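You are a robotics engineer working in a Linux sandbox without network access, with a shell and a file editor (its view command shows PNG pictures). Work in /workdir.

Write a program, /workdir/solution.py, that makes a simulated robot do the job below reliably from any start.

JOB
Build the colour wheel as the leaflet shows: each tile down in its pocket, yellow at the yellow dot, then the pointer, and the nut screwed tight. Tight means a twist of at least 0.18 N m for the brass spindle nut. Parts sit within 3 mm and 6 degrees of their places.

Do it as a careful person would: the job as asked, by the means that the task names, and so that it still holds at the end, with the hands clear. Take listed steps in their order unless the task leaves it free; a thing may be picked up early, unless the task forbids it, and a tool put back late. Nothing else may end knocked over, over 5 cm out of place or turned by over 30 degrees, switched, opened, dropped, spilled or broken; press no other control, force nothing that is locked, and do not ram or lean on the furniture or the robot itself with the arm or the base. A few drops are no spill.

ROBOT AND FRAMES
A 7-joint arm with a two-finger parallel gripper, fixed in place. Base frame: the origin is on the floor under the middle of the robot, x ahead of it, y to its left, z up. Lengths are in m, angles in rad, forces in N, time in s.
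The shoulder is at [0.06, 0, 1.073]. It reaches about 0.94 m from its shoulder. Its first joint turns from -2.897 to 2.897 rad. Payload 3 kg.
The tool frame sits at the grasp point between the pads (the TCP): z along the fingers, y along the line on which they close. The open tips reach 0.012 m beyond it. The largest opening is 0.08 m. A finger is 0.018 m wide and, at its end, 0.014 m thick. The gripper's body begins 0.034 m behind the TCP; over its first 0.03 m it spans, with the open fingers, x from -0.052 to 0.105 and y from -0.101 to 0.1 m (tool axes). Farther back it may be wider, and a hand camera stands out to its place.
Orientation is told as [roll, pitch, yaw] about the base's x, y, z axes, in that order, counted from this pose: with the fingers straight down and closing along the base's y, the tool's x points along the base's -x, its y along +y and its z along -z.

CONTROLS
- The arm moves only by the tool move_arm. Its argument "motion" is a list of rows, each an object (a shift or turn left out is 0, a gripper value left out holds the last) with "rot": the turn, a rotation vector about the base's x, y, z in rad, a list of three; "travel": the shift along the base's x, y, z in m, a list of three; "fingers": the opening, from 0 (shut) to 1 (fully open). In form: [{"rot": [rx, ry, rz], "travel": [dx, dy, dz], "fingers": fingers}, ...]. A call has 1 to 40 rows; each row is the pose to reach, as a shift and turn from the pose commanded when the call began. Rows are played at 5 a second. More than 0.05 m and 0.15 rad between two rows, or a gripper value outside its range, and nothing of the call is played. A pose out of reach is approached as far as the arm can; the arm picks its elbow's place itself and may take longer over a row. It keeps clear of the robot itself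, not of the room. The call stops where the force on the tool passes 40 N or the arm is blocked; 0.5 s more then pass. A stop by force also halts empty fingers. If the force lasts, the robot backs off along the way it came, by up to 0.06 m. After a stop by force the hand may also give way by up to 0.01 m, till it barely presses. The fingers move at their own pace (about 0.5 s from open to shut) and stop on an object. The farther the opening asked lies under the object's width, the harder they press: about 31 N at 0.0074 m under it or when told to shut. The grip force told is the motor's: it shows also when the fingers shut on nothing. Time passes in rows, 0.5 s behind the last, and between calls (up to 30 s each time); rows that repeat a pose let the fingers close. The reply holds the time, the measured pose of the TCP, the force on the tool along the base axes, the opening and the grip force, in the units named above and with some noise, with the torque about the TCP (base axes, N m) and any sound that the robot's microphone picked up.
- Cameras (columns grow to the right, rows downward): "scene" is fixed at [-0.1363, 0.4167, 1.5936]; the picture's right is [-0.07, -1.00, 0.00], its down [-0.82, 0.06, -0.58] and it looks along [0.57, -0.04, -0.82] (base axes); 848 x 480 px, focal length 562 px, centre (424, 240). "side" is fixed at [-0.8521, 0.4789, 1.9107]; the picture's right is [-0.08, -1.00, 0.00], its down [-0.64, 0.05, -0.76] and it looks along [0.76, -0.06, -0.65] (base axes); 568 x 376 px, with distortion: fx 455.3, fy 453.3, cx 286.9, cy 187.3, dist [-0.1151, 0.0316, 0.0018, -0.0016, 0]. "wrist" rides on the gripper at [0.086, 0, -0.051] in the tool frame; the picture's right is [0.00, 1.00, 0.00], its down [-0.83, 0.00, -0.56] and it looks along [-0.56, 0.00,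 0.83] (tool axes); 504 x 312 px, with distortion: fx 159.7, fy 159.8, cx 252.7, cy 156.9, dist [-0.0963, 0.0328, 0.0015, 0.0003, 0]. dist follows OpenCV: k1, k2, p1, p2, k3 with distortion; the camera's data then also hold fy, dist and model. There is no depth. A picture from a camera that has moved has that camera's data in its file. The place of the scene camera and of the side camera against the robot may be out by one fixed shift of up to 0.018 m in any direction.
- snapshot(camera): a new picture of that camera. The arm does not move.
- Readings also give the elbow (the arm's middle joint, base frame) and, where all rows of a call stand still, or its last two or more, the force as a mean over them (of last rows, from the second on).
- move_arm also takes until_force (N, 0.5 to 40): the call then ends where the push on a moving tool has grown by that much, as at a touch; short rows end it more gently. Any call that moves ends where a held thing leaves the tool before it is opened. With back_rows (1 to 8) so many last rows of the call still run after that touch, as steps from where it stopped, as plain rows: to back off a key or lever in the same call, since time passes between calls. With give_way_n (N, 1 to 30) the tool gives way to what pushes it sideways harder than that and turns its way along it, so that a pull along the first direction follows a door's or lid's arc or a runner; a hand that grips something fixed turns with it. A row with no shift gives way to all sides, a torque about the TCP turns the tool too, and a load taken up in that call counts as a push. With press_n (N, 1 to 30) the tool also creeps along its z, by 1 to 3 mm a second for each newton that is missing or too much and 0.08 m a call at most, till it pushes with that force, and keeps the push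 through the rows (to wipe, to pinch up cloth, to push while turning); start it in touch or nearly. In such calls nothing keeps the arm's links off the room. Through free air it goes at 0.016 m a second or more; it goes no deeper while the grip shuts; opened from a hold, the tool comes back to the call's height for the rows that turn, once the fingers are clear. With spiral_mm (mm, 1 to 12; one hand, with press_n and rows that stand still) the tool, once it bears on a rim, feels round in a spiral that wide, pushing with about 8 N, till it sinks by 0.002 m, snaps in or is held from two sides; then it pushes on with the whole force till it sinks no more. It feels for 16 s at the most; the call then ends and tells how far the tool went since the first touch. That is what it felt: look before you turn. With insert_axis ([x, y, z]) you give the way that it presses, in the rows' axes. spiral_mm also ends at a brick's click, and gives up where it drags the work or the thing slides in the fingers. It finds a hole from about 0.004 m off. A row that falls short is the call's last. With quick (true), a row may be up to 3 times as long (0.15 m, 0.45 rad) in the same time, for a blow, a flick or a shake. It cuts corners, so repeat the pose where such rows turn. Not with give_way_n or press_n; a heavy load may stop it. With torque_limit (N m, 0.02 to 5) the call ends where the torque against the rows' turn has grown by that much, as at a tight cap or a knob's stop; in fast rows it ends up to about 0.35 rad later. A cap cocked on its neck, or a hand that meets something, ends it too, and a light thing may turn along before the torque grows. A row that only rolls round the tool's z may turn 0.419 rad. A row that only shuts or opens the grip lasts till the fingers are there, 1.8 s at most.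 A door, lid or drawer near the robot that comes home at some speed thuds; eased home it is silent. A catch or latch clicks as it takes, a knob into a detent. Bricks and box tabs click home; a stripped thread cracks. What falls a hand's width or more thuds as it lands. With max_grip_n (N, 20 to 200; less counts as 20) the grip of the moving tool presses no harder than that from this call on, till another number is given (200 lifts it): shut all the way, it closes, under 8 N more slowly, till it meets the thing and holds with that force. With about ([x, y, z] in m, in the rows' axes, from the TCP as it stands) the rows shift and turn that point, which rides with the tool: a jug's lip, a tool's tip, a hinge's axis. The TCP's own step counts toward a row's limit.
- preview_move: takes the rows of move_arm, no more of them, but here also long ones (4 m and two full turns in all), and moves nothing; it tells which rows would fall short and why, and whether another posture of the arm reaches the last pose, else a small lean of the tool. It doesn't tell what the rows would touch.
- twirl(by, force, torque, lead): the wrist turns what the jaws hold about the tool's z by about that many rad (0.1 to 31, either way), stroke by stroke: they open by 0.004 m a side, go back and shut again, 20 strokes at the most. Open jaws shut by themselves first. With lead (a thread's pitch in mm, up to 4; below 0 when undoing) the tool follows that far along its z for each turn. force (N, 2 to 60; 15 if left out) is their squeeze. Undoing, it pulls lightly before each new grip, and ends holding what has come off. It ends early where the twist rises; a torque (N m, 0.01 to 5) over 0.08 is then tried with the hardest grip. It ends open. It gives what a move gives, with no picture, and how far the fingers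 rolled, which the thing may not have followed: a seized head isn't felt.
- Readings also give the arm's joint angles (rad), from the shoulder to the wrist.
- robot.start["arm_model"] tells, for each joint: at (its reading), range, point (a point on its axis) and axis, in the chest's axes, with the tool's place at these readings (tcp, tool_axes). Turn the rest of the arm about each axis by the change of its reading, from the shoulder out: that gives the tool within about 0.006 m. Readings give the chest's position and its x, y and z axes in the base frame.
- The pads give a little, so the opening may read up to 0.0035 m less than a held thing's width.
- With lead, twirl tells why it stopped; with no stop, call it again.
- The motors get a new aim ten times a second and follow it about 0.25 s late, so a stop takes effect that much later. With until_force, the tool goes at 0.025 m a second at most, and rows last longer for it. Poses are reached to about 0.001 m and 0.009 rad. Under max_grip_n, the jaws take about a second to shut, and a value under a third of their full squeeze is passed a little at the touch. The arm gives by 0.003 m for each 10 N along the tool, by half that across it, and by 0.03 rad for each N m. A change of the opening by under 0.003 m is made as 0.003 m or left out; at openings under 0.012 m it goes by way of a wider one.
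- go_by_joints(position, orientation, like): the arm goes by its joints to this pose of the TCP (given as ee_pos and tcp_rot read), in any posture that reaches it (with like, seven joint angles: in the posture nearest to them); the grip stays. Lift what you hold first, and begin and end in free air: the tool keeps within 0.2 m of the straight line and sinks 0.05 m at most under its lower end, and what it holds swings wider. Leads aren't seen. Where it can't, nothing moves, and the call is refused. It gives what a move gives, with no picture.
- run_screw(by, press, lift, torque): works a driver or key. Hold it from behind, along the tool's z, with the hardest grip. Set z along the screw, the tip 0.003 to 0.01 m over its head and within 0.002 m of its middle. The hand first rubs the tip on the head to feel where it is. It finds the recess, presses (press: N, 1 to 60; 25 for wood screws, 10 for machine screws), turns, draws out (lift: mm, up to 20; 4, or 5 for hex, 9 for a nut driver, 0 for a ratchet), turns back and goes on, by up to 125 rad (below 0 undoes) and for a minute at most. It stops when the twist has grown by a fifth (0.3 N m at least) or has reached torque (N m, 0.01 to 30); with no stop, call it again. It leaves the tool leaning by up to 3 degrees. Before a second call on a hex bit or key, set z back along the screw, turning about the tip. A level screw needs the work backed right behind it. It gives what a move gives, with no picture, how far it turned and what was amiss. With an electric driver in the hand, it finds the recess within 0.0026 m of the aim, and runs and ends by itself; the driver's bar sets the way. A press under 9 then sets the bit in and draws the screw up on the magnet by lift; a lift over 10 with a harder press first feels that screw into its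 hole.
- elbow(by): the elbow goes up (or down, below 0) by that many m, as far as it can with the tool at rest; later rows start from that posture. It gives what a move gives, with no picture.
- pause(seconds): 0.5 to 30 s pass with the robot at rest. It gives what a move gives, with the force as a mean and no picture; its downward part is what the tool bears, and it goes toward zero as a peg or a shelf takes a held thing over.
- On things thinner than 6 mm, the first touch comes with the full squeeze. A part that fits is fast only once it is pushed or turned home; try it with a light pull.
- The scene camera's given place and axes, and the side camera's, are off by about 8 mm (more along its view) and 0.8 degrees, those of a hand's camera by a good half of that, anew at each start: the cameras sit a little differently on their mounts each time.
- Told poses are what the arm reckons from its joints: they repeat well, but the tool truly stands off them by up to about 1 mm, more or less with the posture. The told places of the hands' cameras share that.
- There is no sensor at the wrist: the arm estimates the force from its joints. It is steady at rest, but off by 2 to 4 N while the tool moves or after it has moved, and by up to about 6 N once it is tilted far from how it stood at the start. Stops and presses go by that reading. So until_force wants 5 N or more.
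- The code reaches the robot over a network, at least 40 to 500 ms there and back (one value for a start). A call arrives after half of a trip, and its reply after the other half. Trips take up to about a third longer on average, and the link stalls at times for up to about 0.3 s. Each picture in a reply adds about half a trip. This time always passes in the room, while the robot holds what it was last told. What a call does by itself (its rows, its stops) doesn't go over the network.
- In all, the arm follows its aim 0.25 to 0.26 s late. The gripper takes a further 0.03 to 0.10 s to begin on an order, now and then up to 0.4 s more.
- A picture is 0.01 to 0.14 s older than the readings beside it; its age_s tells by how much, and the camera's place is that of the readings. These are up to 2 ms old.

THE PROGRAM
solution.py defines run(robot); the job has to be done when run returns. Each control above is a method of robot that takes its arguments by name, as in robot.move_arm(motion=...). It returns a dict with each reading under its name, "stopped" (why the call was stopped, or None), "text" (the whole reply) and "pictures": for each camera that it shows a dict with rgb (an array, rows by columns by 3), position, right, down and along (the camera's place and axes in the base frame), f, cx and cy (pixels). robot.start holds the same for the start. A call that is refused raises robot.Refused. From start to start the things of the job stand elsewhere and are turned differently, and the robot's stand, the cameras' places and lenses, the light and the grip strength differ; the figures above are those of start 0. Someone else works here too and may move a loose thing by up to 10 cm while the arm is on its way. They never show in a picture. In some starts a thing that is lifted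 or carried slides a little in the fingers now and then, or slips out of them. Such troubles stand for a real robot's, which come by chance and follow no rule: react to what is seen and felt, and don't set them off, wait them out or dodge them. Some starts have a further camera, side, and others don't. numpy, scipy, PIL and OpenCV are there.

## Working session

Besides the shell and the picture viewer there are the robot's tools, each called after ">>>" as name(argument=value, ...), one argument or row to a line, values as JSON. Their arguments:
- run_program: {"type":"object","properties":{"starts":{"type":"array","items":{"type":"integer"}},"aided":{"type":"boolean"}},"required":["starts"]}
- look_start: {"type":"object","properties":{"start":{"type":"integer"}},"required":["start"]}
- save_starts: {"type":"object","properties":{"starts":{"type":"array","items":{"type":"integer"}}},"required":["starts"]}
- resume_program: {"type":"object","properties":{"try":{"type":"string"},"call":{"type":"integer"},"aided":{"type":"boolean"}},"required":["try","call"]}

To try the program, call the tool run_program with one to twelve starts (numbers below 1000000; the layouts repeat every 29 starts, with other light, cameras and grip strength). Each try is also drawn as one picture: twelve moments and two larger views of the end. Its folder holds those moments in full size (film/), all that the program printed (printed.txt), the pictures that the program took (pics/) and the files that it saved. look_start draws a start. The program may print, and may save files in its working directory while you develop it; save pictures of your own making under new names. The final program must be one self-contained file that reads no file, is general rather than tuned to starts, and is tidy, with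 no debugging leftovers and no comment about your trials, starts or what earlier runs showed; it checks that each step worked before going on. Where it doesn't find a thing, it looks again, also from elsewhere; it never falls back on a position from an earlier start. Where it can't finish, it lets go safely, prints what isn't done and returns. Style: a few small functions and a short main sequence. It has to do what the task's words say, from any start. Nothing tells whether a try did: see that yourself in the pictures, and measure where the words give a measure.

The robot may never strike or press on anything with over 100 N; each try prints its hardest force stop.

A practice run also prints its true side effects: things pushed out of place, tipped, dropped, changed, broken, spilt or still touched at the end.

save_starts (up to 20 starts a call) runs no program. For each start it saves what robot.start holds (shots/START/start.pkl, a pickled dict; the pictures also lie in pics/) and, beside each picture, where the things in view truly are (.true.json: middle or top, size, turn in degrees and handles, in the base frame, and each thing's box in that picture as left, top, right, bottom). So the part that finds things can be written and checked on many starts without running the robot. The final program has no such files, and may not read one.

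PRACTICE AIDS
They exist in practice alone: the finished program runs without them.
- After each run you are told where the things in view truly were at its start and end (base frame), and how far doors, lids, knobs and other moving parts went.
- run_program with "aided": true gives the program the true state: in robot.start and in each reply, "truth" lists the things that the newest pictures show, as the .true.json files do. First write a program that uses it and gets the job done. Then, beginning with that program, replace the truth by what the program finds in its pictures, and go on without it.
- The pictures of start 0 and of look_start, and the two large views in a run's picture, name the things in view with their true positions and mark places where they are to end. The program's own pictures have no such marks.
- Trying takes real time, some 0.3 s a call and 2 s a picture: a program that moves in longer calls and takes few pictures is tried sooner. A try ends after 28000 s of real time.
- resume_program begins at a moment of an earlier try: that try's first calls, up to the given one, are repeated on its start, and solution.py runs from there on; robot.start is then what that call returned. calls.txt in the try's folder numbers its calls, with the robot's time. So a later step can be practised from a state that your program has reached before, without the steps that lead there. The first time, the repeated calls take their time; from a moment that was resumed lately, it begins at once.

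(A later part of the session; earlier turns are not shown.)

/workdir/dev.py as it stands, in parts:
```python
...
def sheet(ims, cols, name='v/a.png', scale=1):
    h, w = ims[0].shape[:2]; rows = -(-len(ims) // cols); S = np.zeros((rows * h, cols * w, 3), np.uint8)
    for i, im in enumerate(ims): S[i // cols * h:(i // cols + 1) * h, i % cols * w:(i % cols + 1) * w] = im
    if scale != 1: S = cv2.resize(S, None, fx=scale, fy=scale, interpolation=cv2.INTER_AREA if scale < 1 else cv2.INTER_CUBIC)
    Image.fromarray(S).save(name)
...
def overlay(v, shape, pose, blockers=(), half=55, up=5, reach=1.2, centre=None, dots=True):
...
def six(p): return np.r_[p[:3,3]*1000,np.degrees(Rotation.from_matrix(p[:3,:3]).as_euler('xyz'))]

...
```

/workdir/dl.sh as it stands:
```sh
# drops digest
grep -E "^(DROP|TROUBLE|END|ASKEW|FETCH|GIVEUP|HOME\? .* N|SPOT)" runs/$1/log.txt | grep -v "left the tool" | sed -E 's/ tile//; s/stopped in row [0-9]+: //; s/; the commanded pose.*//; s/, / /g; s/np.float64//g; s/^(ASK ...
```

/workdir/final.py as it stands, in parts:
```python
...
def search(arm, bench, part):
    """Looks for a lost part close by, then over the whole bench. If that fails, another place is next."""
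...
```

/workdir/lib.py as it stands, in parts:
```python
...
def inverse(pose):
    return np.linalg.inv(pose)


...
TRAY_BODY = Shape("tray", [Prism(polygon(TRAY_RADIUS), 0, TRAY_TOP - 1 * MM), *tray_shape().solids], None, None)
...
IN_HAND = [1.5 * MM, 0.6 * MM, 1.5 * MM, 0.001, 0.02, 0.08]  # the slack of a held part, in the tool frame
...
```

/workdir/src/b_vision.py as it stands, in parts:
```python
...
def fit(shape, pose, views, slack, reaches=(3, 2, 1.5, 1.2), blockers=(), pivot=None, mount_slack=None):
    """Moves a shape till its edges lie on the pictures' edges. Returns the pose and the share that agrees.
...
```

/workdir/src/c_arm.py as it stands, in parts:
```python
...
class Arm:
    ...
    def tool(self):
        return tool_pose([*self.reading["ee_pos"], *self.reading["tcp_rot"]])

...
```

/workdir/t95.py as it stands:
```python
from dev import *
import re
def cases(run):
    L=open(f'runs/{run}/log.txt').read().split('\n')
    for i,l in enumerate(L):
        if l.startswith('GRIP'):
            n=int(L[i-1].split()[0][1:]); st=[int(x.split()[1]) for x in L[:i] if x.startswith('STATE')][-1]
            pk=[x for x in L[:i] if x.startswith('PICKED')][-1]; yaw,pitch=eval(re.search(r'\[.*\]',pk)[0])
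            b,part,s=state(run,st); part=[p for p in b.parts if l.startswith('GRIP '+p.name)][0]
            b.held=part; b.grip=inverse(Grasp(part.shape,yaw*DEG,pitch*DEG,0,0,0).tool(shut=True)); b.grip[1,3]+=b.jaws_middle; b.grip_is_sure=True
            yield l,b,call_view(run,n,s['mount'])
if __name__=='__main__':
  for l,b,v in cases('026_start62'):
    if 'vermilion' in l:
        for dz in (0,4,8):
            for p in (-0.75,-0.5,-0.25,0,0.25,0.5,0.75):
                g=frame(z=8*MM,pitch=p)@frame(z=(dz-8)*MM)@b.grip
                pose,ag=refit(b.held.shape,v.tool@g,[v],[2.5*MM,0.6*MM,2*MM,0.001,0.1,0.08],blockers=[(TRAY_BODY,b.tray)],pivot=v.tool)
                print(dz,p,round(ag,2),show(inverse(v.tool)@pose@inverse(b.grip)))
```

>>> run_program(
  starts=[88,89,90,91,92,93,94,95,96,97,115,116],
)

```text
start 88: the program ran to its end; ended at 966 s after 472 calls; force stops 0; side effects: none; picture: runs/031_start88/film.png
truly, at the start (base frame, m): yellow ring tile middle [0.312, 0.558, 0.754], turned -60.0 degrees; amber ring tile middle [0.468, 0.615, 0.754], turned -50.0 degrees; orange ring tile middle [0.261, 0.505, 0.754], turned -11.0 degrees; vermilion ring tile middle [0.422, 0.561, 0.754], turned -3.0 degrees; red ring tile middle [0.326, 0.777, 0.754], turned -5.0 degrees; magenta ring tile middle [0.365, 0.515, 0.754], turned -142.0 degrees; violet ring tile middle [0.305, 0.656, 0.754], turned -49.0 degrees; indigo ring tile middle [0.321, 0.444, 0.754], turned -23.0 degrees; blue ring tile middle [0.488, 0.735, 0.754], turned -103.0 degrees; teal ring tile middle [0.238, 0.718, 0.754], turned 103.0 degrees; green ring tile middle [0.17, 0.598, 0.754], turned -158.0 degrees; lime ring tile middle [0.368, 0.614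, 0.754], turned -45.0 degrees; yellow kite tile middle [0.636, 0.248, 0.754], turned -47.0 degrees; orange triangle tile middle [0.814, 0.174, 0.754], turned -75.0 degrees; red kite tile middle [0.71, 0.297, 0.754], turned -18.0 degrees; violet triangle tile middle [0.65, 0.086, 0.754], turned -50.0 degrees
truly, at the end (base frame, m): yellow ring tile middle [0.607, 0.464, 0.776], turned -45.0 degrees; amber ring tile middle [0.631, 0.423, 0.776], turned -75.0 degrees; orange ring tile middle [0.631, 0.375, 0.776], turned -105.0 degrees; vermilion ring tile middle [0.608, 0.334, 0.776], turned -135.0 degrees; red ring tile middle [0.567, 0.31, 0.776], turned -165.0 degrees; magenta ring tile middle [0.519, 0.309, 0.776], turned 166.0 degrees; violet ring tile middle [0.478, 0.333, 0.776], turned 135.0 degrees; indigo ring tile middle [0.454, 0.374, 0.776], turned 105.0 degrees; blue ring tile middle [0.454, 0.421, 0.776], turned 75.0 degrees; teal ring tile middle [0.477, 0.463, 0.776], turned 45.0 degrees; green ring tile middle [0.519, 0.487, 0.776], turned 16.0 degrees; lime ring tile middle [0.566, 0.488, 0.776], turned -14.0 degrees; yellow kite tile middle [0.567, 0.424, 0.776], turned -45.0 degrees; orange triangle tile middle [0.594, 0.385, 0.776], turned -105.0 degrees; red kite tile middle [0.552, 0.364, 0.776], turned -165.0 degrees; violet triangle tile middle [0.506, 0.361, 0.776], turned 135.0 degrees
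the fingers shut to 0.0 mm, which is not the green ring tile; trying again
The colour wheel is built and the nut is tight.

start 89: the program ran to its end; ended at 945 s after 434 calls; force stops 0; side effects: none; picture: runs/031_start89/film.png
truly, at the start (base frame, m): yellow ring tile middle [0.374, 0.303, 0.754], turned -78.0 degrees; amber ring tile middle [0.565, 0.307, 0.754], turned -55.0 degrees; orange ring tile middle [0.297, 0.253, 0.754], turned -45.0 degrees; vermilion ring tile middle [0.494, 0.283, 0.754], turned -51.0 degrees; red ring tile middle [0.607, 0.537, 0.754], turned 116.0 degrees; magenta ring tile middle [0.442, 0.23, 0.754], turned -47.0 degrees; violet ring tile middle [0.389, 0.452, 0.754], turned 97.0 degrees; indigo ring tile middle [0.392, 0.173, 0.754], turned 29.0 degrees; blue ring tile middle [0.509, 0.46, 0.754], turned -170.0 degrees; teal ring tile middle [0.311, 0.392, 0.754], turned 113.0 degrees; green ring tile middle [0.208, 0.369, 0.754], turned -6.0 degrees; lime ring tile middle [0.456, 0.36, 0.754], turned -43.0 degrees; yellow kite tile middle [0.726, -0.027, 0.754], turned -26.0 degrees; orange triangle tile middle [0.864, -0.106, 0.754], turned -42.0 degrees; red kite tile middle [0.814, 0.018, 0.754], turned -40.0 degrees; violet triangle tile middle [0.765, -0.222, 0.754], turned 137.0 degrees
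truly, at the end (base frame, m): yellow ring tile middle [0.678, 0.183, 0.776], turned -45.0 degrees; amber ring tile middle [0.701, 0.142, 0.776], turned -76.0 degrees; orange ring tile middle [0.701, 0.094, 0.776], turned -105.0 degrees; vermilion ring tile middle [0.677, 0.053, 0.776], turned -135.0 degrees; red ring tile middle [0.636, 0.029, 0.776], turned -165.0 degrees; magenta ring tile middle [0.588, 0.029, 0.776], turned 165.0 degrees; violet ring tile middle [0.547, 0.053, 0.776], turned 135.0 degrees; indigo ring tile middle [0.523, 0.094, 0.776], turned 104.0 degrees; blue ring tile middle [0.524, 0.142, 0.776], turned 75.0 degrees; teal ring tile middle [0.548, 0.183, 0.776], turned 45.0 degrees; green ring tile middle [0.589, 0.207, 0.776], turned 15.0 degrees; lime ring tile middle [0.636, 0.207, 0.776], turned -15.0 degrees; yellow kite tile middle [0.638, 0.144, 0.776], turned -45.0 degrees; orange triangle tile middle [0.664, 0.105, 0.776], turned -105.0 degrees; red kite tile middle [0.622, 0.083, 0.776], turned -165.0 degrees; violet triangle tile middle [0.575, 0.081, 0.776], turned 135.0 degrees
the amber ring tile does not seem to sit right; trying again
The colour wheel is built and the nut is tight.

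start 90: the program ran to its end; ended at 970 s after 453 calls; force stops 0; side effects: none; picture: runs/031_start90/film.png
truly, at the start (base frame, m): yellow ring tile middle [0.284, 0.454, 0.754], turned -55.0 degrees; amber ring tile middle [0.45, 0.499, 0.754], turned -45.0 degrees; orange ring tile middle [0.22, 0.419, 0.754], turned -53.0 degrees; vermilion ring tile middle [0.363, 0.483, 0.754], turned 38.0 degrees; red ring tile middle [0.441, 0.735, 0.754], turned 4.0 degrees; magenta ring tile middle [0.338, 0.373, 0.754], turned -64.0 degrees; violet ring tile middle [0.31, 0.657, 0.754], turned 104.0 degrees; indigo ring tile middle [0.286, 0.317, 0.754], turned 18.0 degrees; blue ring tile middle [0.486, 0.666, 0.754], turned 42.0 degrees; teal ring tile middle [0.213, 0.519, 0.754], turned -51.0 degrees; green ring tile middle [0.133, 0.49, 0.754], turned -157.0 degrees; lime ring tile middle [0.301, 0.549, 0.754], turned 123.0 degrees; yellow kite tile middle [0.631, 0.14, 0.754], turned -62.0 degrees; orange triangle tile middle [0.783, 0.079, 0.754], turned 29.0 degrees; red kite tile middle [0.714, 0.184, 0.754], turned -38.0 degrees; violet triangle tile middle [0.604, -0.001, 0.754], turned 86.0 degrees
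truly, at the end (base frame, m): yellow ring tile middle [0.573, 0.36, 0.776], turned -45.0 degrees; amber ring tile middle [0.597, 0.319, 0.776], turned -75.0 degrees; orange ring tile middle [0.597, 0.271, 0.776], turned -105.0 degrees; vermilion ring tile middle [0.573, 0.229, 0.776], turned -135.0 degrees; red ring tile middle [0.532, 0.205, 0.776], turned -165.0 degrees; magenta ring tile middle [0.485, 0.205, 0.776], turned 166.0 degrees; violet ring tile middle [0.444, 0.229, 0.776], turned 135.0 degrees; indigo ring tile middle [0.42, 0.27, 0.776], turned 105.0 degrees; blue ring tile middle [0.42, 0.318, 0.776], turned 75.0 degrees; teal ring tile middle [0.443, 0.359, 0.776], turned 45.0 degrees; green ring tile middle [0.485, 0.383, 0.776], turned 15.0 degrees; lime ring tile middle [0.532, 0.383, 0.776], turned -15.0 degrees; yellow kite tile middle [0.534, 0.32, 0.776], turned -44.0 degrees; orange triangle tile middle [0.56, 0.281, 0.776], turned -104.0 degrees; red kite tile middle [0.518, 0.26, 0.776], turned -165.0 degrees; violet triangle tile middle [0.471, 0.256, 0.776], turned 135.0 degrees
the violet triangle tile has moved; trying again
The colour wheel is built and the nut is tight.

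start 91: the program ran to its end; ended at 1048 s after 448 calls; force stops 0; side effects: none; picture: runs/031_start91/film.png
truly, at the start (base frame, m): yellow ring tile middle [0.562, 0.239, 0.754], turned -76.0 degrees; amber ring tile middle [0.716, 0.163, 0.754], turned -71.0 degrees; orange ring tile middle [0.494, 0.233, 0.754], turned 4.0 degrees; vermilion ring tile middle [0.652, 0.119, 0.754], turned -96.0 degrees; red ring tile middle [0.89, 0.306, 0.754], turned -151.0 degrees; magenta ring tile middle [0.573, 0.155, 0.754], turned 91.0 degrees; violet ring tile middle [0.716, 0.348, 0.754], turned 71.0 degrees; indigo ring tile middle [0.498, 0.146, 0.754], turned -89.0 degrees; blue ring tile middle [0.755, 0.266, 0.754], turned -126.0 degrees; teal ring tile middle [0.603, 0.33, 0.754], turned 144.0 degrees; green ring tile middle [0.477, 0.317, 0.754], turned 87.0 degrees; lime ring tile middle [0.688, 0.266, 0.754], turned -93.0 degrees; yellow kite tile middle [0.571, -0.23, 0.754], turned -80.0 degrees; orange triangle tile middle [0.631, -0.401, 0.754], turned 73.0 degrees; red kite tile middle [0.692, -0.238, 0.754], turned -69.0 degrees; violet triangle tile middle [0.521, -0.437, 0.754], turned 177.0 degrees
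truly, at the end (base frame, m): yellow ring tile middle [0.713, -0.051, 0.776], turned -90.0 degrees; amber ring tile middle [0.7, -0.097, 0.776], turned -120.0 degrees; orange ring tile middle [0.666, -0.131, 0.776], turned -150.0 degrees; vermilion ring tile middle [0.62, -0.143, 0.776], turned -180.0 degrees; red ring tile middle [0.574, -0.131, 0.776], turned 150.0 degrees; magenta ring tile middle [0.54, -0.097, 0.776], turned 121.0 degrees; violet ring tile middle [0.528, -0.051, 0.776], turned 90.0 degrees; indigo ring tile middle [0.54, -0.005, 0.776], turned 60.0 degrees; blue ring tile middle [0.574, 0.028, 0.776], turned 30.0 degrees; teal ring tile middle [0.62, 0.041, 0.776], turned 1.0 degrees; green ring tile middle [0.666, 0.029, 0.776], turned -29.0 degrees; lime ring tile middle [0.7, -0.004, 0.776], turned -60.0 degrees; yellow kite tile middle [0.656, -0.051, 0.776], turned -89.0 degrees; orange triangle tile middle [0.647, -0.096, 0.776], turned -150.0 degrees; red kite tile middle [0.602, -0.082, 0.776], turned 150.0 degrees; violet triangle tile middle [0.567, -0.052, 0.776], turned 91.0 degrees
The colour wheel is built and the nut is tight.

start 92: the program ran to its end; ended at 1065 s after 459 calls; force stops 0; side effects: none; picture: runs/031_start92/film.png
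truly, at the start (base frame, m): yellow ring tile middle [0.546, 0.119, 0.754], turned -115.0 degrees; amber ring tile middle [0.616, 0.015, 0.754], turned -88.0 degrees; orange ring tile middle [0.44, 0.114, 0.754], turned 45.0 degrees; vermilion ring tile middle [0.549, 0.036, 0.754], turned -95.0 degrees; red ring tile middle [0.79, 0.135, 0.754], turned 57.0 degrees; magenta ring tile middle [0.468, 0.028, 0.754], turned -156.0 degrees; violet ring tile middle [0.657, 0.322, 0.754], turned 95.0 degrees; indigo ring tile middle [0.383, 0.044, 0.754], turned -4.0 degrees; blue ring tile middle [0.638, 0.126, 0.754], turned -110.0 degrees; teal ring tile middle [0.433, 0.218, 0.754], turned 69.0 degrees; green ring tile middle [0.491, 0.313, 0.754], turned 179.0 degrees; lime ring tile middle [0.641, 0.217, 0.754], turned 158.0 degrees; yellow kite tile middle [0.496, -0.326, 0.754], turned 10.0 degrees; orange triangle tile middle [0.59, -0.48, 0.754], turned -109.0 degrees; red kite tile middle [0.583, -0.338, 0.754], turned -82.0 degrees; violet triangle tile middle [0.39, -0.439, 0.754], turned 82.0 degrees
truly, at the end (base frame, m): yellow ring tile middle [0.61, -0.154, 0.776], turned -92.0 degrees; amber ring tile middle [0.596, -0.199, 0.776], turned -121.0 degrees; orange ring tile middle [0.562, -0.232, 0.776], turned -152.0 degrees; vermilion ring tile middle [0.516, -0.243, 0.776], turned 179.0 degrees; red ring tile middle [0.47, -0.23, 0.776], turned 148.0 degrees; magenta ring tile middle [0.437, -0.195, 0.776], turned 118.0 degrees; violet ring tile middle [0.426, -0.15, 0.776], turned 88.0 degrees; indigo ring tile middle [0.44, -0.104, 0.776], turned 59.0 degrees; blue ring tile middle [0.474, -0.071, 0.776], turned 28.0 degrees; teal ring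 tile middle [0.52, -0.06, 0.776], turned -1.0 degrees; green ring tile middle [0.566, -0.073, 0.776], turned -31.0 degrees; lime ring tile middle [0.599, -0.107, 0.776], turned -61.0 degrees; yellow kite tile middle [0.554, -0.152, 0.776], turned -91.0 degrees; orange triangle tile middle [0.544, -0.198, 0.776], turned -151.0 degrees; red kite tile middle [0.5, -0.182, 0.776], turned 148.0 degrees; violet triangle tile middle [0.465, -0.151, 0.776], turned 88.0 degrees
the magenta ring tile does not seem to sit right; trying again
The colour wheel is built and the nut is tight.

start 93: the program ran to its end; ended at 1005 s after 513 calls; force stops 0; side effects: none; picture: runs/031_start93/film.png
truly, at the start (base frame, m): yellow ring tile middle [0.307, 0.501, 0.754], turned 43.0 degrees; amber ring tile middle [0.489, 0.518, 0.754], turned 119.0 degrees; orange ring tile middle [0.269, 0.443, 0.754], turned -36.0 degrees; vermilion ring tile middle [0.442, 0.473, 0.754], turned -46.0 degrees; red ring tile middle [0.346, 0.75, 0.754], turned 33.0 degrees; magenta ring tile middle [0.358, 0.45, 0.754], turned -43.0 degrees; violet ring tile middle [0.271, 0.65, 0.754], turned -157.0 degrees; indigo ring tile middle [0.335, 0.376, 0.754], turned -40.0 degrees; blue ring tile middle [0.481, 0.74, 0.754], turned -166.0 degrees; teal ring tile middle [0.204, 0.592, 0.754], turned -112.0 degrees; green ring tile middle [0.176, 0.506, 0.754], turned 112.0 degrees; lime ring tile middle [0.397, 0.599, 0.754], turned -21.0 degrees; yellow kite tile middle [0.665, 0.178, 0.754], turned -50.0 degrees; orange triangle tile middle [0.778, 0.106, 0.754], turned -59.0 degrees; red kite tile middle [0.758, 0.231, 0.754], turned -31.0 degrees; violet triangle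 tile middle [0.691, -0.027, 0.754], turned -169.0 degrees
truly, at the end (base frame, m): yellow ring tile middle [0.609, 0.396, 0.776], turned -44.0 degrees; amber ring tile middle [0.633, 0.355, 0.776], turned -75.0 degrees; orange ring tile middle [0.633, 0.308, 0.776], turned -104.0 degrees; vermilion ring tile middle [0.61, 0.266, 0.776], turned -135.0 degrees; red ring tile middle [0.569, 0.242, 0.776], turned -164.0 degrees; magenta ring tile middle [0.522, 0.241, 0.776], turned 166.0 degrees; violet ring tile middle [0.48, 0.264, 0.776], turned 136.0 degrees; indigo ring tile middle [0.456, 0.306, 0.776], turned 106.0 degrees; blue ring tile middle [0.455, 0.353, 0.776], turned 76.0 degrees; teal ring tile middle [0.479, 0.395, 0.776], turned 46.0 degrees; green ring tile middle [0.52, 0.419, 0.776], turned 16.0 degrees; lime ring tile middle [0.567, 0.42, 0.776], turned -15.0 degrees; yellow kite tile middle [0.569, 0.357, 0.776], turned -44.0 degrees; orange triangle tile middle [0.595, 0.318, 0.776], turned -104.0 degrees; red kite tile middle [0.554, 0.296, 0.776], turned -164.0 degrees; violet triangle tile middle [0.507, 0.293, 0.776], turned 136.0 degrees
the arm did not get there (stopped in row 3: the held thing left the tool; the commanded pose is now the measured one); trying again
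the indigo ring tile does not seem to sit right; trying again
the magenta ring tile does not seem to sit right; trying again
The colour wheel is built and the nut is tight.

start 94: the program ran to its end; ended at 1086 s after 509 calls; force stops 0; side effects: none; picture: runs/031_start94/film.png
truly, at the start (base frame, m): yellow ring tile middle [0.226, 0.604, 0.754], turned -35.0 degrees; amber ring tile middle [0.401, 0.756, 0.754], turned -133.0 degrees; orange ring tile middle [0.158, 0.565, 0.754], turned -6.0 degrees; vermilion ring tile middle [0.343, 0.661, 0.754], turned 45.0 degrees; red ring tile middle [0.246, 0.763, 0.754], turned -23.0 degrees; magenta ring tile middle [0.314, 0.574, 0.754], turned -43.0 degrees; violet ring tile middle [0.186, 0.838, 0.754], turned -43.0 degrees; indigo ring tile middle [0.219, 0.514, 0.754], turned -41.0 degrees; blue ring tile middle [0.344, 0.799, 0.754], turned 143.0 degrees; teal ring tile middle [0.202, 0.687, 0.754], turned 46.0 degrees; green ring tile middle [0.095, 0.692, 0.754], turned 96.0 degrees; lime ring tile middle [0.271, 0.646, 0.754], turned -45.0 degrees; yellow kite tile middle [0.574, 0.305, 0.754], turned -54.0 degrees; orange triangle tile middle [0.731, 0.28, 0.754], turned -38.0 degrees; red kite tile middle [0.644, 0.349, 0.754], turned -117.0 degrees; violet triangle tile middle [0.552, 0.126, 0.754], turned -59.0 degrees
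truly, at the end (base frame, m): yellow ring tile middle [0.503, 0.504, 0.776], turned -45.0 degrees; amber ring tile middle [0.527, 0.463, 0.776], turned -75.0 degrees; orange ring tile middle [0.527, 0.415, 0.776], turned -104.0 degrees; vermilion ring tile middle [0.504, 0.373, 0.776], turned -135.0 degrees; red ring tile middle [0.462, 0.349, 0.776], turned -165.0 degrees; magenta ring tile middle [0.415, 0.349, 0.776], turned 165.0 degrees; violet ring tile middle [0.373, 0.372, 0.776], turned 135.0 degrees; indigo ring tile middle [0.35, 0.414, 0.776], turned 105.0 degrees; blue ring tile middle [0.35, 0.462, 0.776], turned 75.0 degrees; teal ring tile middle [0.373, 0.503, 0.776], turned 46.0 degrees; green ring tile middle [0.415, 0.527, 0.776], turned 16.0 degrees; lime ring tile middle [0.462, 0.528, 0.776], turned -15.0 degrees; yellow kite tile middle [0.464, 0.464, 0.776], turned -45.0 degrees; orange triangle tile middle [0.49, 0.424, 0.776], turned -105.0 degrees; red kite tile middle [0.448, 0.403, 0.776], turned -165.0 degrees; violet triangle tile middle [0.401, 0.401, 0.776], turned 135.0 degrees
the magenta ring tile does not seem to sit right; trying again
the arm did not get there (stopped in row 3: the held thing left the tool; the commanded pose is now the measured one); trying again
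The colour wheel is built and the nut is tight.

start 95: the program ran to its end; ended at 947 s after 413 calls; force stops 0; side effects: none; picture: runs/031_start95/film.png
truly, at the start (base frame, m): yellow ring tile middle [0.233, 0.585, 0.754], turned -53.0 degrees; amber ring tile middle [0.415, 0.605, 0.754], turned -45.0 degrees; orange ring tile middle [0.187, 0.517, 0.754], turned -57.0 degrees; vermilion ring tile middle [0.382, 0.545, 0.754], turned -129.0 degrees; red ring tile middle [0.287, 0.788, 0.754], turned 49.0 degrees; magenta ring tile middle [0.32, 0.501, 0.754], turned -50.0 degrees; violet ring tile middle [0.211, 0.715, 0.754], turned -126.0 degrees; indigo ring tile middle [0.259, 0.438, 0.754], turned 103.0 degrees; blue ring tile middle [0.391, 0.71, 0.754], turned 72.0 degrees; teal ring tile middle [0.16, 0.648, 0.754], turned -90.0 degrees; green ring tile middle [0.046, 0.609, 0.754], turned 41.0 degrees; lime ring tile middle [0.275, 0.645, 0.754], turned -24.0 degrees; yellow kite tile middle [0.566, 0.235, 0.754], turned 169.0 degrees; orange triangle tile middle [0.707, 0.213, 0.754], turned -57.0 degrees; red kite tile middle [0.637, 0.31, 0.754], turned -54.0 degrees; violet triangle tile middle [0.623, 0.061, 0.754], turned -37.0 degrees
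truly, at the end (base frame, m): yellow ring tile middle [0.538, 0.465, 0.776], turned -45.0 degrees; amber ring tile middle [0.561, 0.424, 0.776], turned -74.0 degrees; orange ring tile middle [0.562, 0.377, 0.776], turned -105.0 degrees; vermilion ring tile middle [0.538, 0.335, 0.776], turned -135.0 degrees; red ring tile middle [0.497, 0.31, 0.776], turned -165.0 degrees; magenta ring tile middle [0.449, 0.31, 0.776], turned 166.0 degrees; violet ring tile middle [0.408, 0.334, 0.776], turned 135.0 degrees; indigo ring tile middle [0.384, 0.375, 0.776], turned 105.0 degrees; blue ring tile middle [0.384, 0.422, 0.776], turned 75.0 degrees; teal ring tile middle [0.407, 0.465, 0.776], turned 46.0 degrees; green ring tile middle [0.448, 0.488, 0.776], turned 15.0 degrees; lime ring tile middle [0.496, 0.489, 0.776], turned -14.0 degrees; yellow kite tile middle [0.498, 0.425, 0.776], turned -45.0 degrees; orange triangle tile middle [0.524, 0.386, 0.776], turned -105.0 degrees; red kite tile middle [0.482, 0.365, 0.776], turned -164.0 degrees; violet triangle tile middle [0.436, 0.362, 0.776], turned 135.0 degrees
The colour wheel is built and the nut is tight.

start 96: the program ran to its end; ended at 1174 s after 459 calls; force stops 0; side effects: none; picture: runs/031_start96/film.png
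truly, at the start (base frame, m): yellow ring tile middle [0.199, 0.535, 0.754], turned -44.0 degrees; amber ring tile middle [0.35, 0.576, 0.754], turned -40.0 degrees; orange ring tile middle [0.153, 0.474, 0.754], turned -47.0 degrees; vermilion ring tile middle [0.324, 0.501, 0.754], turned -68.0 degrees; red ring tile middle [0.281, 0.801, 0.754], turned -22.0 degrees; magenta ring tile middle [0.276, 0.45, 0.754], turned -29.0 degrees; violet ring tile middle [0.171, 0.711, 0.754], turned -3.0 degrees; indigo ring tile middle [0.196, 0.415, 0.754], turned -47.0 degrees; blue ring tile middle [0.419, 0.743, 0.754], turned 37.0 degrees; teal ring tile middle [0.087, 0.542, 0.754], turned -47.0 degrees; green ring tile middle [0.034, 0.599, 0.754], turned 152.0 degrees; lime ring tile middle [0.223, 0.61, 0.754], turned 156.0 degrees; yellow kite tile middle [0.565, 0.217, 0.754], turned -84.0 degrees; orange triangle tile middle [0.677, 0.161, 0.754], turned -24.0 degrees; red kite tile middle [0.633, 0.292, 0.754], turned -35.0 degrees; violet triangle tile middle [0.653, 0.026, 0.754], turned -117.0 degrees
truly, at the end (base frame, m): yellow ring tile middle [0.502, 0.425, 0.776], turned -46.0 degrees; amber ring tile middle [0.525, 0.383, 0.776], turned -76.0 degrees; orange ring tile middle [0.525, 0.336, 0.776], turned -106.0 degrees; vermilion ring tile middle [0.5, 0.295, 0.776], turned -136.0 degrees; red ring tile middle [0.458, 0.271, 0.776], turned -166.0 degrees; magenta ring tile middle [0.41, 0.272, 0.776], turned 164.0 degrees; violet ring tile middle [0.37, 0.297, 0.776], turned 134.0 degrees; indigo ring tile middle [0.347, 0.338, 0.776], turned 104.0 degrees; blue ring tile middle [0.348, 0.386, 0.776], turned 74.0 degrees; teal ring tile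 middle [0.372, 0.427, 0.776], turned 44.0 degrees; green ring tile middle [0.414, 0.45, 0.776], turned 14.0 degrees; lime ring tile middle [0.462, 0.449, 0.776], turned -16.0 degrees; yellow kite tile middle [0.462, 0.386, 0.776], turned -46.0 degrees; orange triangle tile middle [0.487, 0.346, 0.776], turned -106.0 degrees; red kite tile middle [0.445, 0.326, 0.776], turned -166.0 degrees; violet triangle tile middle [0.398, 0.324, 0.776], turned 134.0 degrees
the vermilion ring tile does not seem to sit right; trying again
The colour wheel is built and the nut is tight.

start 97: the program ran to its end; ended at 1012 s after 480 calls; force stops 0; side effects: none; picture: runs/031_start97/film.png
truly, at the start (base frame, m): yellow ring tile middle [0.225, 0.541, 0.754], turned -133.0 degrees; amber ring tile middle [0.402, 0.538, 0.754], turned -41.0 degrees; orange ring tile middle [0.183, 0.421, 0.754], turned 110.0 degrees; vermilion ring tile middle [0.362, 0.49, 0.754], turned -61.0 degrees; red ring tile middle [0.454, 0.781, 0.754], turned -148.0 degrees; magenta ring tile middle [0.286, 0.468, 0.754], turned -63.0 degrees; violet ring tile middle [0.307, 0.697, 0.754], turned 109.0 degrees; indigo ring tile middle [0.261, 0.367, 0.754], turned -92.0 degrees; blue ring tile middle [0.42, 0.671, 0.754], turned -25.0 degrees; teal ring tile middle [0.203, 0.631, 0.754], turned 64.0 degrees; green ring tile middle [0.133, 0.499, 0.754], turned -103.0 degrees; lime ring tile middle [0.298, 0.578, 0.754], turned 62.0 degrees; yellow kite tile middle [0.594, 0.168, 0.754], turned -64.0 degrees; orange triangle tile middle [0.707, 0.115, 0.754], turned -43.0 degrees; red kite tile middle [0.653, 0.249, 0.754], turned -57.0 degrees; violet triangle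 tile middle [0.582, 0.022, 0.754], turned 14.0 degrees
truly, at the end (base frame, m): yellow ring tile middle [0.538, 0.396, 0.776], turned -45.0 degrees; amber ring tile middle [0.562, 0.355, 0.776], turned -75.0 degrees; orange ring tile middle [0.562, 0.308, 0.776], turned -105.0 degrees; vermilion ring tile middle [0.539, 0.266, 0.776], turned -135.0 degrees; red ring tile middle [0.498, 0.242, 0.776], turned -165.0 degrees; magenta ring tile middle [0.45, 0.241, 0.776], turned 165.0 degrees; violet ring tile middle [0.408, 0.266, 0.776], turned 135.0 degrees; indigo ring tile middle [0.385, 0.307, 0.776], turned 105.0 degrees; blue ring tile middle [0.384, 0.355, 0.776], turned 75.0 degrees; teal ring tile middle [0.408, 0.396, 0.776], turned 45.0 degrees; green ring tile middle [0.449, 0.42, 0.776], turned 15.0 degrees; lime ring tile middle [0.497, 0.42, 0.776], turned -15.0 degrees; yellow kite tile middle [0.499, 0.357, 0.776], turned -45.0 degrees; orange triangle tile middle [0.524, 0.318, 0.776], turned -105.0 degrees; red kite tile middle [0.483, 0.296, 0.776], turned -165.0 degrees; violet triangle tile middle [0.436, 0.294, 0.776], turned 135.0 degrees
the magenta ring tile does not seem to sit right; trying again
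the pointer has moved; trying again
the pointer has moved; trying again
The colour wheel is built and the nut is tight.

start 115: the program ran to its end; ended at 978 s after 442 calls; force stops 0; side effects: none; picture: runs/031_start115/film.png
truly, at the start (base frame, m): yellow ring tile middle [0.291, 0.508, 0.754], turned -34.0 degrees; amber ring tile middle [0.493, 0.524, 0.754], turned -58.0 degrees; orange ring tile middle [0.268, 0.445, 0.754], turned -41.0 degrees; vermilion ring tile middle [0.444, 0.475, 0.754], turned -50.0 degrees; red ring tile middle [0.382, 0.731, 0.754], turned 8.0 degrees; magenta ring tile middle [0.374, 0.403, 0.754], turned -51.0 degrees; violet ring tile middle [0.298, 0.678, 0.754], turned 118.0 degrees; indigo ring tile middle [0.322, 0.368, 0.754], turned -56.0 degrees; blue ring tile middle [0.481, 0.699, 0.754], turned 128.0 degrees; teal ring tile middle [0.241, 0.614, 0.754], turned -29.0 degrees; green ring tile middle [0.189, 0.489, 0.754], turned 179.0 degrees; lime ring tile middle [0.443, 0.612, 0.754], turned 164.0 degrees; yellow kite tile middle [0.67, 0.183, 0.754], turned -63.0 degrees; orange triangle tile middle [0.781, 0.082, 0.754], turned -33.0 degrees; red kite tile middle [0.724, 0.256, 0.754], turned 138.0 degrees; violet triangle tile middle [0.665, -0.024, 0.754], turned 173.0 degrees
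truly, at the end (base frame, m): yellow ring tile middle [0.608, 0.396, 0.776], turned -45.0 degrees; amber ring tile middle [0.632, 0.355, 0.776], turned -75.0 degrees; orange ring tile middle [0.631, 0.306, 0.776], turned -105.0 degrees; vermilion ring tile middle [0.607, 0.266, 0.776], turned -136.0 degrees; red ring tile middle [0.566, 0.242, 0.776], turned -165.0 degrees; magenta ring tile middle [0.519, 0.242, 0.776], turned 165.0 degrees; violet ring tile middle [0.478, 0.266, 0.776], turned 135.0 degrees; indigo ring tile middle [0.454, 0.308, 0.776], turned 105.0 degrees; blue ring tile middle [0.454, 0.356, 0.776], turned 75.0 degrees; teal ring tile middle [0.478, 0.396, 0.776], turned 44.0 degrees; green ring tile middle [0.52, 0.42, 0.776], turned 15.0 degrees; lime ring tile middle [0.567, 0.42, 0.776], turned -16.0 degrees; yellow kite tile middle [0.568, 0.356, 0.776], turned -45.0 degrees; orange triangle tile middle [0.594, 0.316, 0.776], turned -105.0 degrees; red kite tile middle [0.552, 0.296, 0.776], turned -165.0 degrees; violet triangle tile middle [0.506, 0.294, 0.776], turned 135.0 degrees
the lime ring tile has shifted in the fingers; trying again
The colour wheel is built and the nut is tight.

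start 116: the program ran to its end; ended at 916 s after 435 calls; force stops 0; side effects: none; picture: runs/031_start116/film.png
truly, at the start (base frame, m): yellow ring tile middle [0.25, 0.498, 0.754], turned -63.0 degrees; amber ring tile middle [0.416, 0.53, 0.754], turned -36.0 degrees; orange ring tile middle [0.188, 0.42, 0.754], turned -37.0 degrees; vermilion ring tile middle [0.367, 0.467, 0.754], turned -53.0 degrees; red ring tile middle [0.269, 0.688, 0.754], turned -167.0 degrees; magenta ring tile middle [0.304, 0.437, 0.754], turned -50.0 degrees; violet ring tile middle [0.236, 0.6, 0.754], turned -39.0 degrees; indigo ring tile middle [0.247, 0.369, 0.754], turned 44.0 degrees; blue ring tile middle [0.499, 0.744, 0.754], turned -132.0 degrees; teal ring tile middle [0.189, 0.547, 0.754], turned -40.0 degrees; green ring tile middle [0.13, 0.492, 0.754], turned -160.0 degrees; lime ring tile middle [0.327, 0.58, 0.754], turned -98.0 degrees; yellow kite tile middle [0.59, 0.17, 0.754], turned 140.0 degrees; orange triangle tile middle [0.699, 0.131, 0.754], turned -71.0 degrees; red kite tile middle [0.651, 0.259, 0.754], turned -57.0 degrees; violet triangle tile middle [0.598, -0.025, 0.754], turned -33.0 degrees
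truly, at the end (base frame, m): yellow ring tile middle [0.538, 0.396, 0.776], turned -45.0 degrees; amber ring tile middle [0.562, 0.355, 0.776], turned -76.0 degrees; orange ring tile middle [0.561, 0.307, 0.776], turned -106.0 degrees; vermilion ring tile middle [0.538, 0.266, 0.776], turned -135.0 degrees; red ring tile middle [0.496, 0.242, 0.776], turned -165.0 degrees; magenta ring tile middle [0.449, 0.242, 0.776], turned 164.0 degrees; violet ring tile middle [0.407, 0.266, 0.776], turned 135.0 degrees; indigo ring tile middle [0.383, 0.308, 0.776], turned 105.0 degrees; blue ring tile middle [0.384, 0.355, 0.776], turned 74.0 degrees; teal ring tile middle [0.408, 0.397, 0.776], turned 45.0 degrees; green ring tile middle [0.45, 0.42, 0.776], turned 15.0 degrees; lime ring tile middle [0.497, 0.42, 0.776], turned -16.0 degrees; yellow kite tile middle [0.498, 0.357, 0.776], turned -45.0 degrees; orange triangle tile middle [0.524, 0.317, 0.776], turned -105.0 degrees; red kite tile middle [0.482, 0.296, 0.776], turned -166.0 degrees; violet triangle tile middle [0.435, 0.294, 0.776], turned 134.0 degrees
The colour wheel is built and the nut is tight.
```

```bash
cd /workdir && cp final.py final_v31.py; for r in runs/031_* runs/030_*; do grep -E "^(GRIP|SPIRAL|HOME|TROUBLE|PICKED|ASKEW)" $r/log.txt | sed -E 's/stopped in row [0-9]+: //; s/; the commanded pose.*//; s/it sank and bears again, or is held from two sides/ok/; s/, / /g; s/^(GRIP|HOME\?|ASKEW) [a-z]+ (kite|triangle|ring) tile/\1/; s/TROUBLE .* does not seem to sit right/DOUBT/; s/ ring tile//' | awk '/^PICKED/{printf "\n"} {printf "%s | ", $0}' | grep DOUBT | cut -c1-300 | sed "s/^/${r#runs/03?_start} /"; done; cat > t113.py <<'E'
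import glob,re,numpy as np,collections
R=collections.defaultdict(list)
for f in sorted(glob.glob('runs/029_*/log.txt')+glob.glob('runs/03[01]_*/log.txt')):
    L=[l for l in open(f) if l.startswith(('PICKED','GRIP','SPIRAL','HOME'))]
    for i,l in enumerate(L):
        if l.startswith('GRIP') and 'tile' in l and L[i-1].startswith('PICKED'):
            name=l.split()[1]; kind=l.split()[2]; sq=kind=='ring' and name in("amber", "vermilion", "magenta", "indigo", "teal", "lime")
            yaw=eval(re.search(r'\[.*?\]',L[i-1])[0])[0]; d=eval(re.findall(r'\[.*?\]',l)[0]); a=float(re.search(r'/([\d.]+)',l)[1])
            R[('square' if sq else kind,int(round(yaw/90)%4*90))].append((*d,a,L[i+1].startswith('SPIRAL')))
for k in sorted(R):
    r=np.array(R[k]); print(k,len(r),'mean',r.mean(0).round(2),'sd',r.std(0)[:3].round(2),'x|spiral',r[r[:,4]>0,0].mean().round(2) if r[:,4].any() else '')
E
python3 t113.py
```

```text
89 PICKED amber [0.0 0.0] 0 w=0.0114 | GRIP 0.69/0.75 [0.3 -0.8 -0.8] [0.0 1.1 -0.4] | SPIRAL ok | HOME? N 0.69 [0.5 0.1 2.3] [-0.0 -4.2 -0.0] | DOUBT | HOME? Y 0.92 [0.2 0.5 0.1] [0.4 0.2 -0.8] | HOME? Y 0.90 [0.6 0.2 -0.5] [0.4 0.4 -0.3] | HOME? Y 0.76 [0.4 -0.1 0.1] [-1.8 0.0 0.5] | HOME? Y 0.79 [0.
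92 PICKED magenta [180.0 0.0] 0 w=0.0113 | GRIP 0.83/0.83 [0.6 0.4 -1.2] [-0.0 2.4 -0.1] | SPIRAL ok | HOME? N 0.68 [0.6 0.1 0.6] [0.1 -0.0 0.2] | DOUBT | HOME? Y 0.87 [0.1 -0.2 0.2] [-0.0 -0.7 0.1] | 
93 PICKED indigo [180.0 0.0] 0 w=0.0113 | GRIP 0.90/0.90 [2.1 0.3 -1.3] [-0.0 -0.1 0.5] | SPIRAL ok | HOME? N 0.69 [0.0 0.2 0.2] [0.7 -0.7 0.4] | DOUBT | HOME? Y 0.89 [-0.1 -0.1 0.2] [-0.0 -0.7 -0.2] | 
93 PICKED magenta [180.0 0.0] 0 w=0.0115 | GRIP 0.67/0.76 [-0.9 -0.1 2.4] [-0.0 0.8 0.6] | SPIRAL ok | HOME? N 0.59 [0.2 -1.1 0.8] [1.9 0.1 -0.4] | DOUBT | HOME? N 0.55 [0.7 -0.7 1.3] [0.8 2.6 -0.2] | ASKEW [-89.4 -48.7 26.7] [-1.6 -15.0 -149.0] 5s | 
94 PICKED magenta [180.0 0.0] 0 w=0.0114 | GRIP 0.79/0.89 [1.3 0.2 0.9] [0.0 0.2 -0.3] | HOME? N 0.71 [0.4 -0.2 0.1] [-1.1 -0.4 -0.4] | DOUBT | HOME? Y 0.77 [0.2 -0.3 0.7] [-1.1 -0.7 -0.5] | 
96 PICKED vermilion [180.0 0.0] 0 w=0.0114 | GRIP 0.86/0.86 [0.3 0.0 -0.8] [0.0 0.0 -0.1] | HOME? N 0.66 [0.1 0.3 0.4] [0.5 -1.5 -0.1] | DOUBT | HOME? Y 0.91 [-0.2 -0.2 0.0] [-0.3 -0.5 -0.2] | 
97 PICKED magenta [180.0 0.0] 0 w=0.0115 | GRIP 0.66/0.71 [-0.8 0.1 0.4] [-0.0 0.1 0.6] | HOME? N 0.67 [0.8 0.2 2.3] [-0.7 2.8 0.7] | DOUBT | HOME? Y 0.77 [0.6 -0.6 0.8] [-1.4 -0.2 0.1] | 
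81 PICKED magenta [180.0 0.0] 0 w=0.0115 | GRIP 0.70/0.78 [-2.3 0.6 1.7] [-0.0 -0.2 -0.1] | SPIRAL ok | HOME? N 0.83 [-0.3 0.2 3.7] [-1.8 -2.0 0.9] | DOUBT | HOME? N 0.68 [1.7 0.8 4.3] [-1.8 -6.1 0.9] | ASKEW [-84.1 -49.4 27.1] [-1.8 -12.7 -149.1] 9s | 
87 PICKED yellow [340.0 0.0] 0 w=0.0128 | GRIP 0.63/0.70 [-0.3 0.1 -0.8] [-0.0 0.0 -0.0] | HOME? N 0.73 [0.7 0.1 2.1] [0.5 -4.3 -0.8] | DOUBT | HOME? Y 0.94 [0.3 0.4 -0.1] [-0.3 0.4 0.5] | 
('kite', 0) 84 mean [ 0.05  0.23 -0.4   0.84  0.18] sd [0.57 0.44 0.62] x|spiral 0.08
('kite', 90) 3 mean [ 0.1   0.1  -0.47  0.9   0.33] sd [0.24 0.24 0.31] x|spiral -0.2
('kite', 180) 20 mean [ 0.39  0.09 -0.15  0.87  0.15] sd [0.71 0.33 0.94] x|spiral 0.8
('kite', 270) 2 mean [ 0.3  -0.05  1.    0.79  0.  ] sd [0.6  0.05 0.9 ] x|spiral 
('ring', 0) 129 mean [ 0.15 -0.08 -0.03  0.84  0.25] sd [0.69 0.39 1.36] x|spiral 0.17
('ring', 90) 11 mean [ 0.15 -0.01 -0.18  0.87  0.09] sd [0.5  0.33 0.8 ] x|spiral -0.1
('ring', 180) 70 mean [0.37 0.12 0.02 0.87 0.21] sd [0.79 0.35 1.41] x|spiral 0.91
('ring', 270) 9 mean [-0.06  0.12 -0.5   0.86  0.11] sd [0.67 0.38 0.59] x|spiral 0.3
('square', 0) 143 mean [ 0.4  -0.04 -0.34  0.89  0.29] sd [0.56 0.46 1.1 ] x|spiral 0.54
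('square', 90) 1 mean [ 1.7   0.4  -0.1   0.82  0.  ] sd [0. 0. 0.] x|spiral 
('square', 180) 79 mean [ 0.16  0.03 -0.12  0.82  0.33] sd [0.81 0.39 1.16] x|spiral -0.1
('triangle', 0) 73 mean [ 0.19  0.06 -0.62  0.9   0.23] sd [0.54 0.31 0.44] x|spiral 0.43
('triangle', 180) 35 mean [-0.03 -0.03 -0.6   0.77  0.14] sd [0.6  0.37 1.4 ] x|spiral 0.0
```

```bash
cd /workdir && rm -f v/a.png; cat > t114.py <<'E'
from t95 import *
ims=[]; ims2=[]
for run in ('030_start69','030_start81','031_start93'):
  for l,b,v in cases(run):
    if 'magenta' in l:
        sh=b.held.shape; bl=[(TRAY_BODY,b.tray)]
        p,a=fit(sh,v.tool@b.grip,[v],IN_HAND,(2,1.5,1.2),blockers=bl,pivot=v.tool); print(l,round(a,2),six(inverse(v.tool)@p@inverse(b.grip)).round(1))
        ims.append(overlay(v,sh,v.tool@b.grip,bl,half=56,up=4,dots=False)); ims2.append(overlay(v,sh,v.tool@b.grip,bl,half=56,up=4)); break
sheet(ims+ims2,3)
E
python3 t114.py
```

```text
GRIP magenta ring tile 0.57/0.78 [-2.1, -0.2, 2.0] [-0.0, -0.2, 1.3] 0.63 [-0.4 -0.  -0.3 -0.  -0.1  0.7]
GRIP magenta ring tile 0.70/0.78 [-2.3, 0.6, 1.7] [-0.0, -0.2, -0.1] 0.62 [ 1.1 -0.2 -2.   0.   1.2 -0.3]
GRIP magenta ring tile 0.67/0.76 [-0.9, -0.1, 2.4] [-0.0, 0.8, 0.6] 0.65 [ 0.4  0.5 -0.9 -0.   1.  -0.9]
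```

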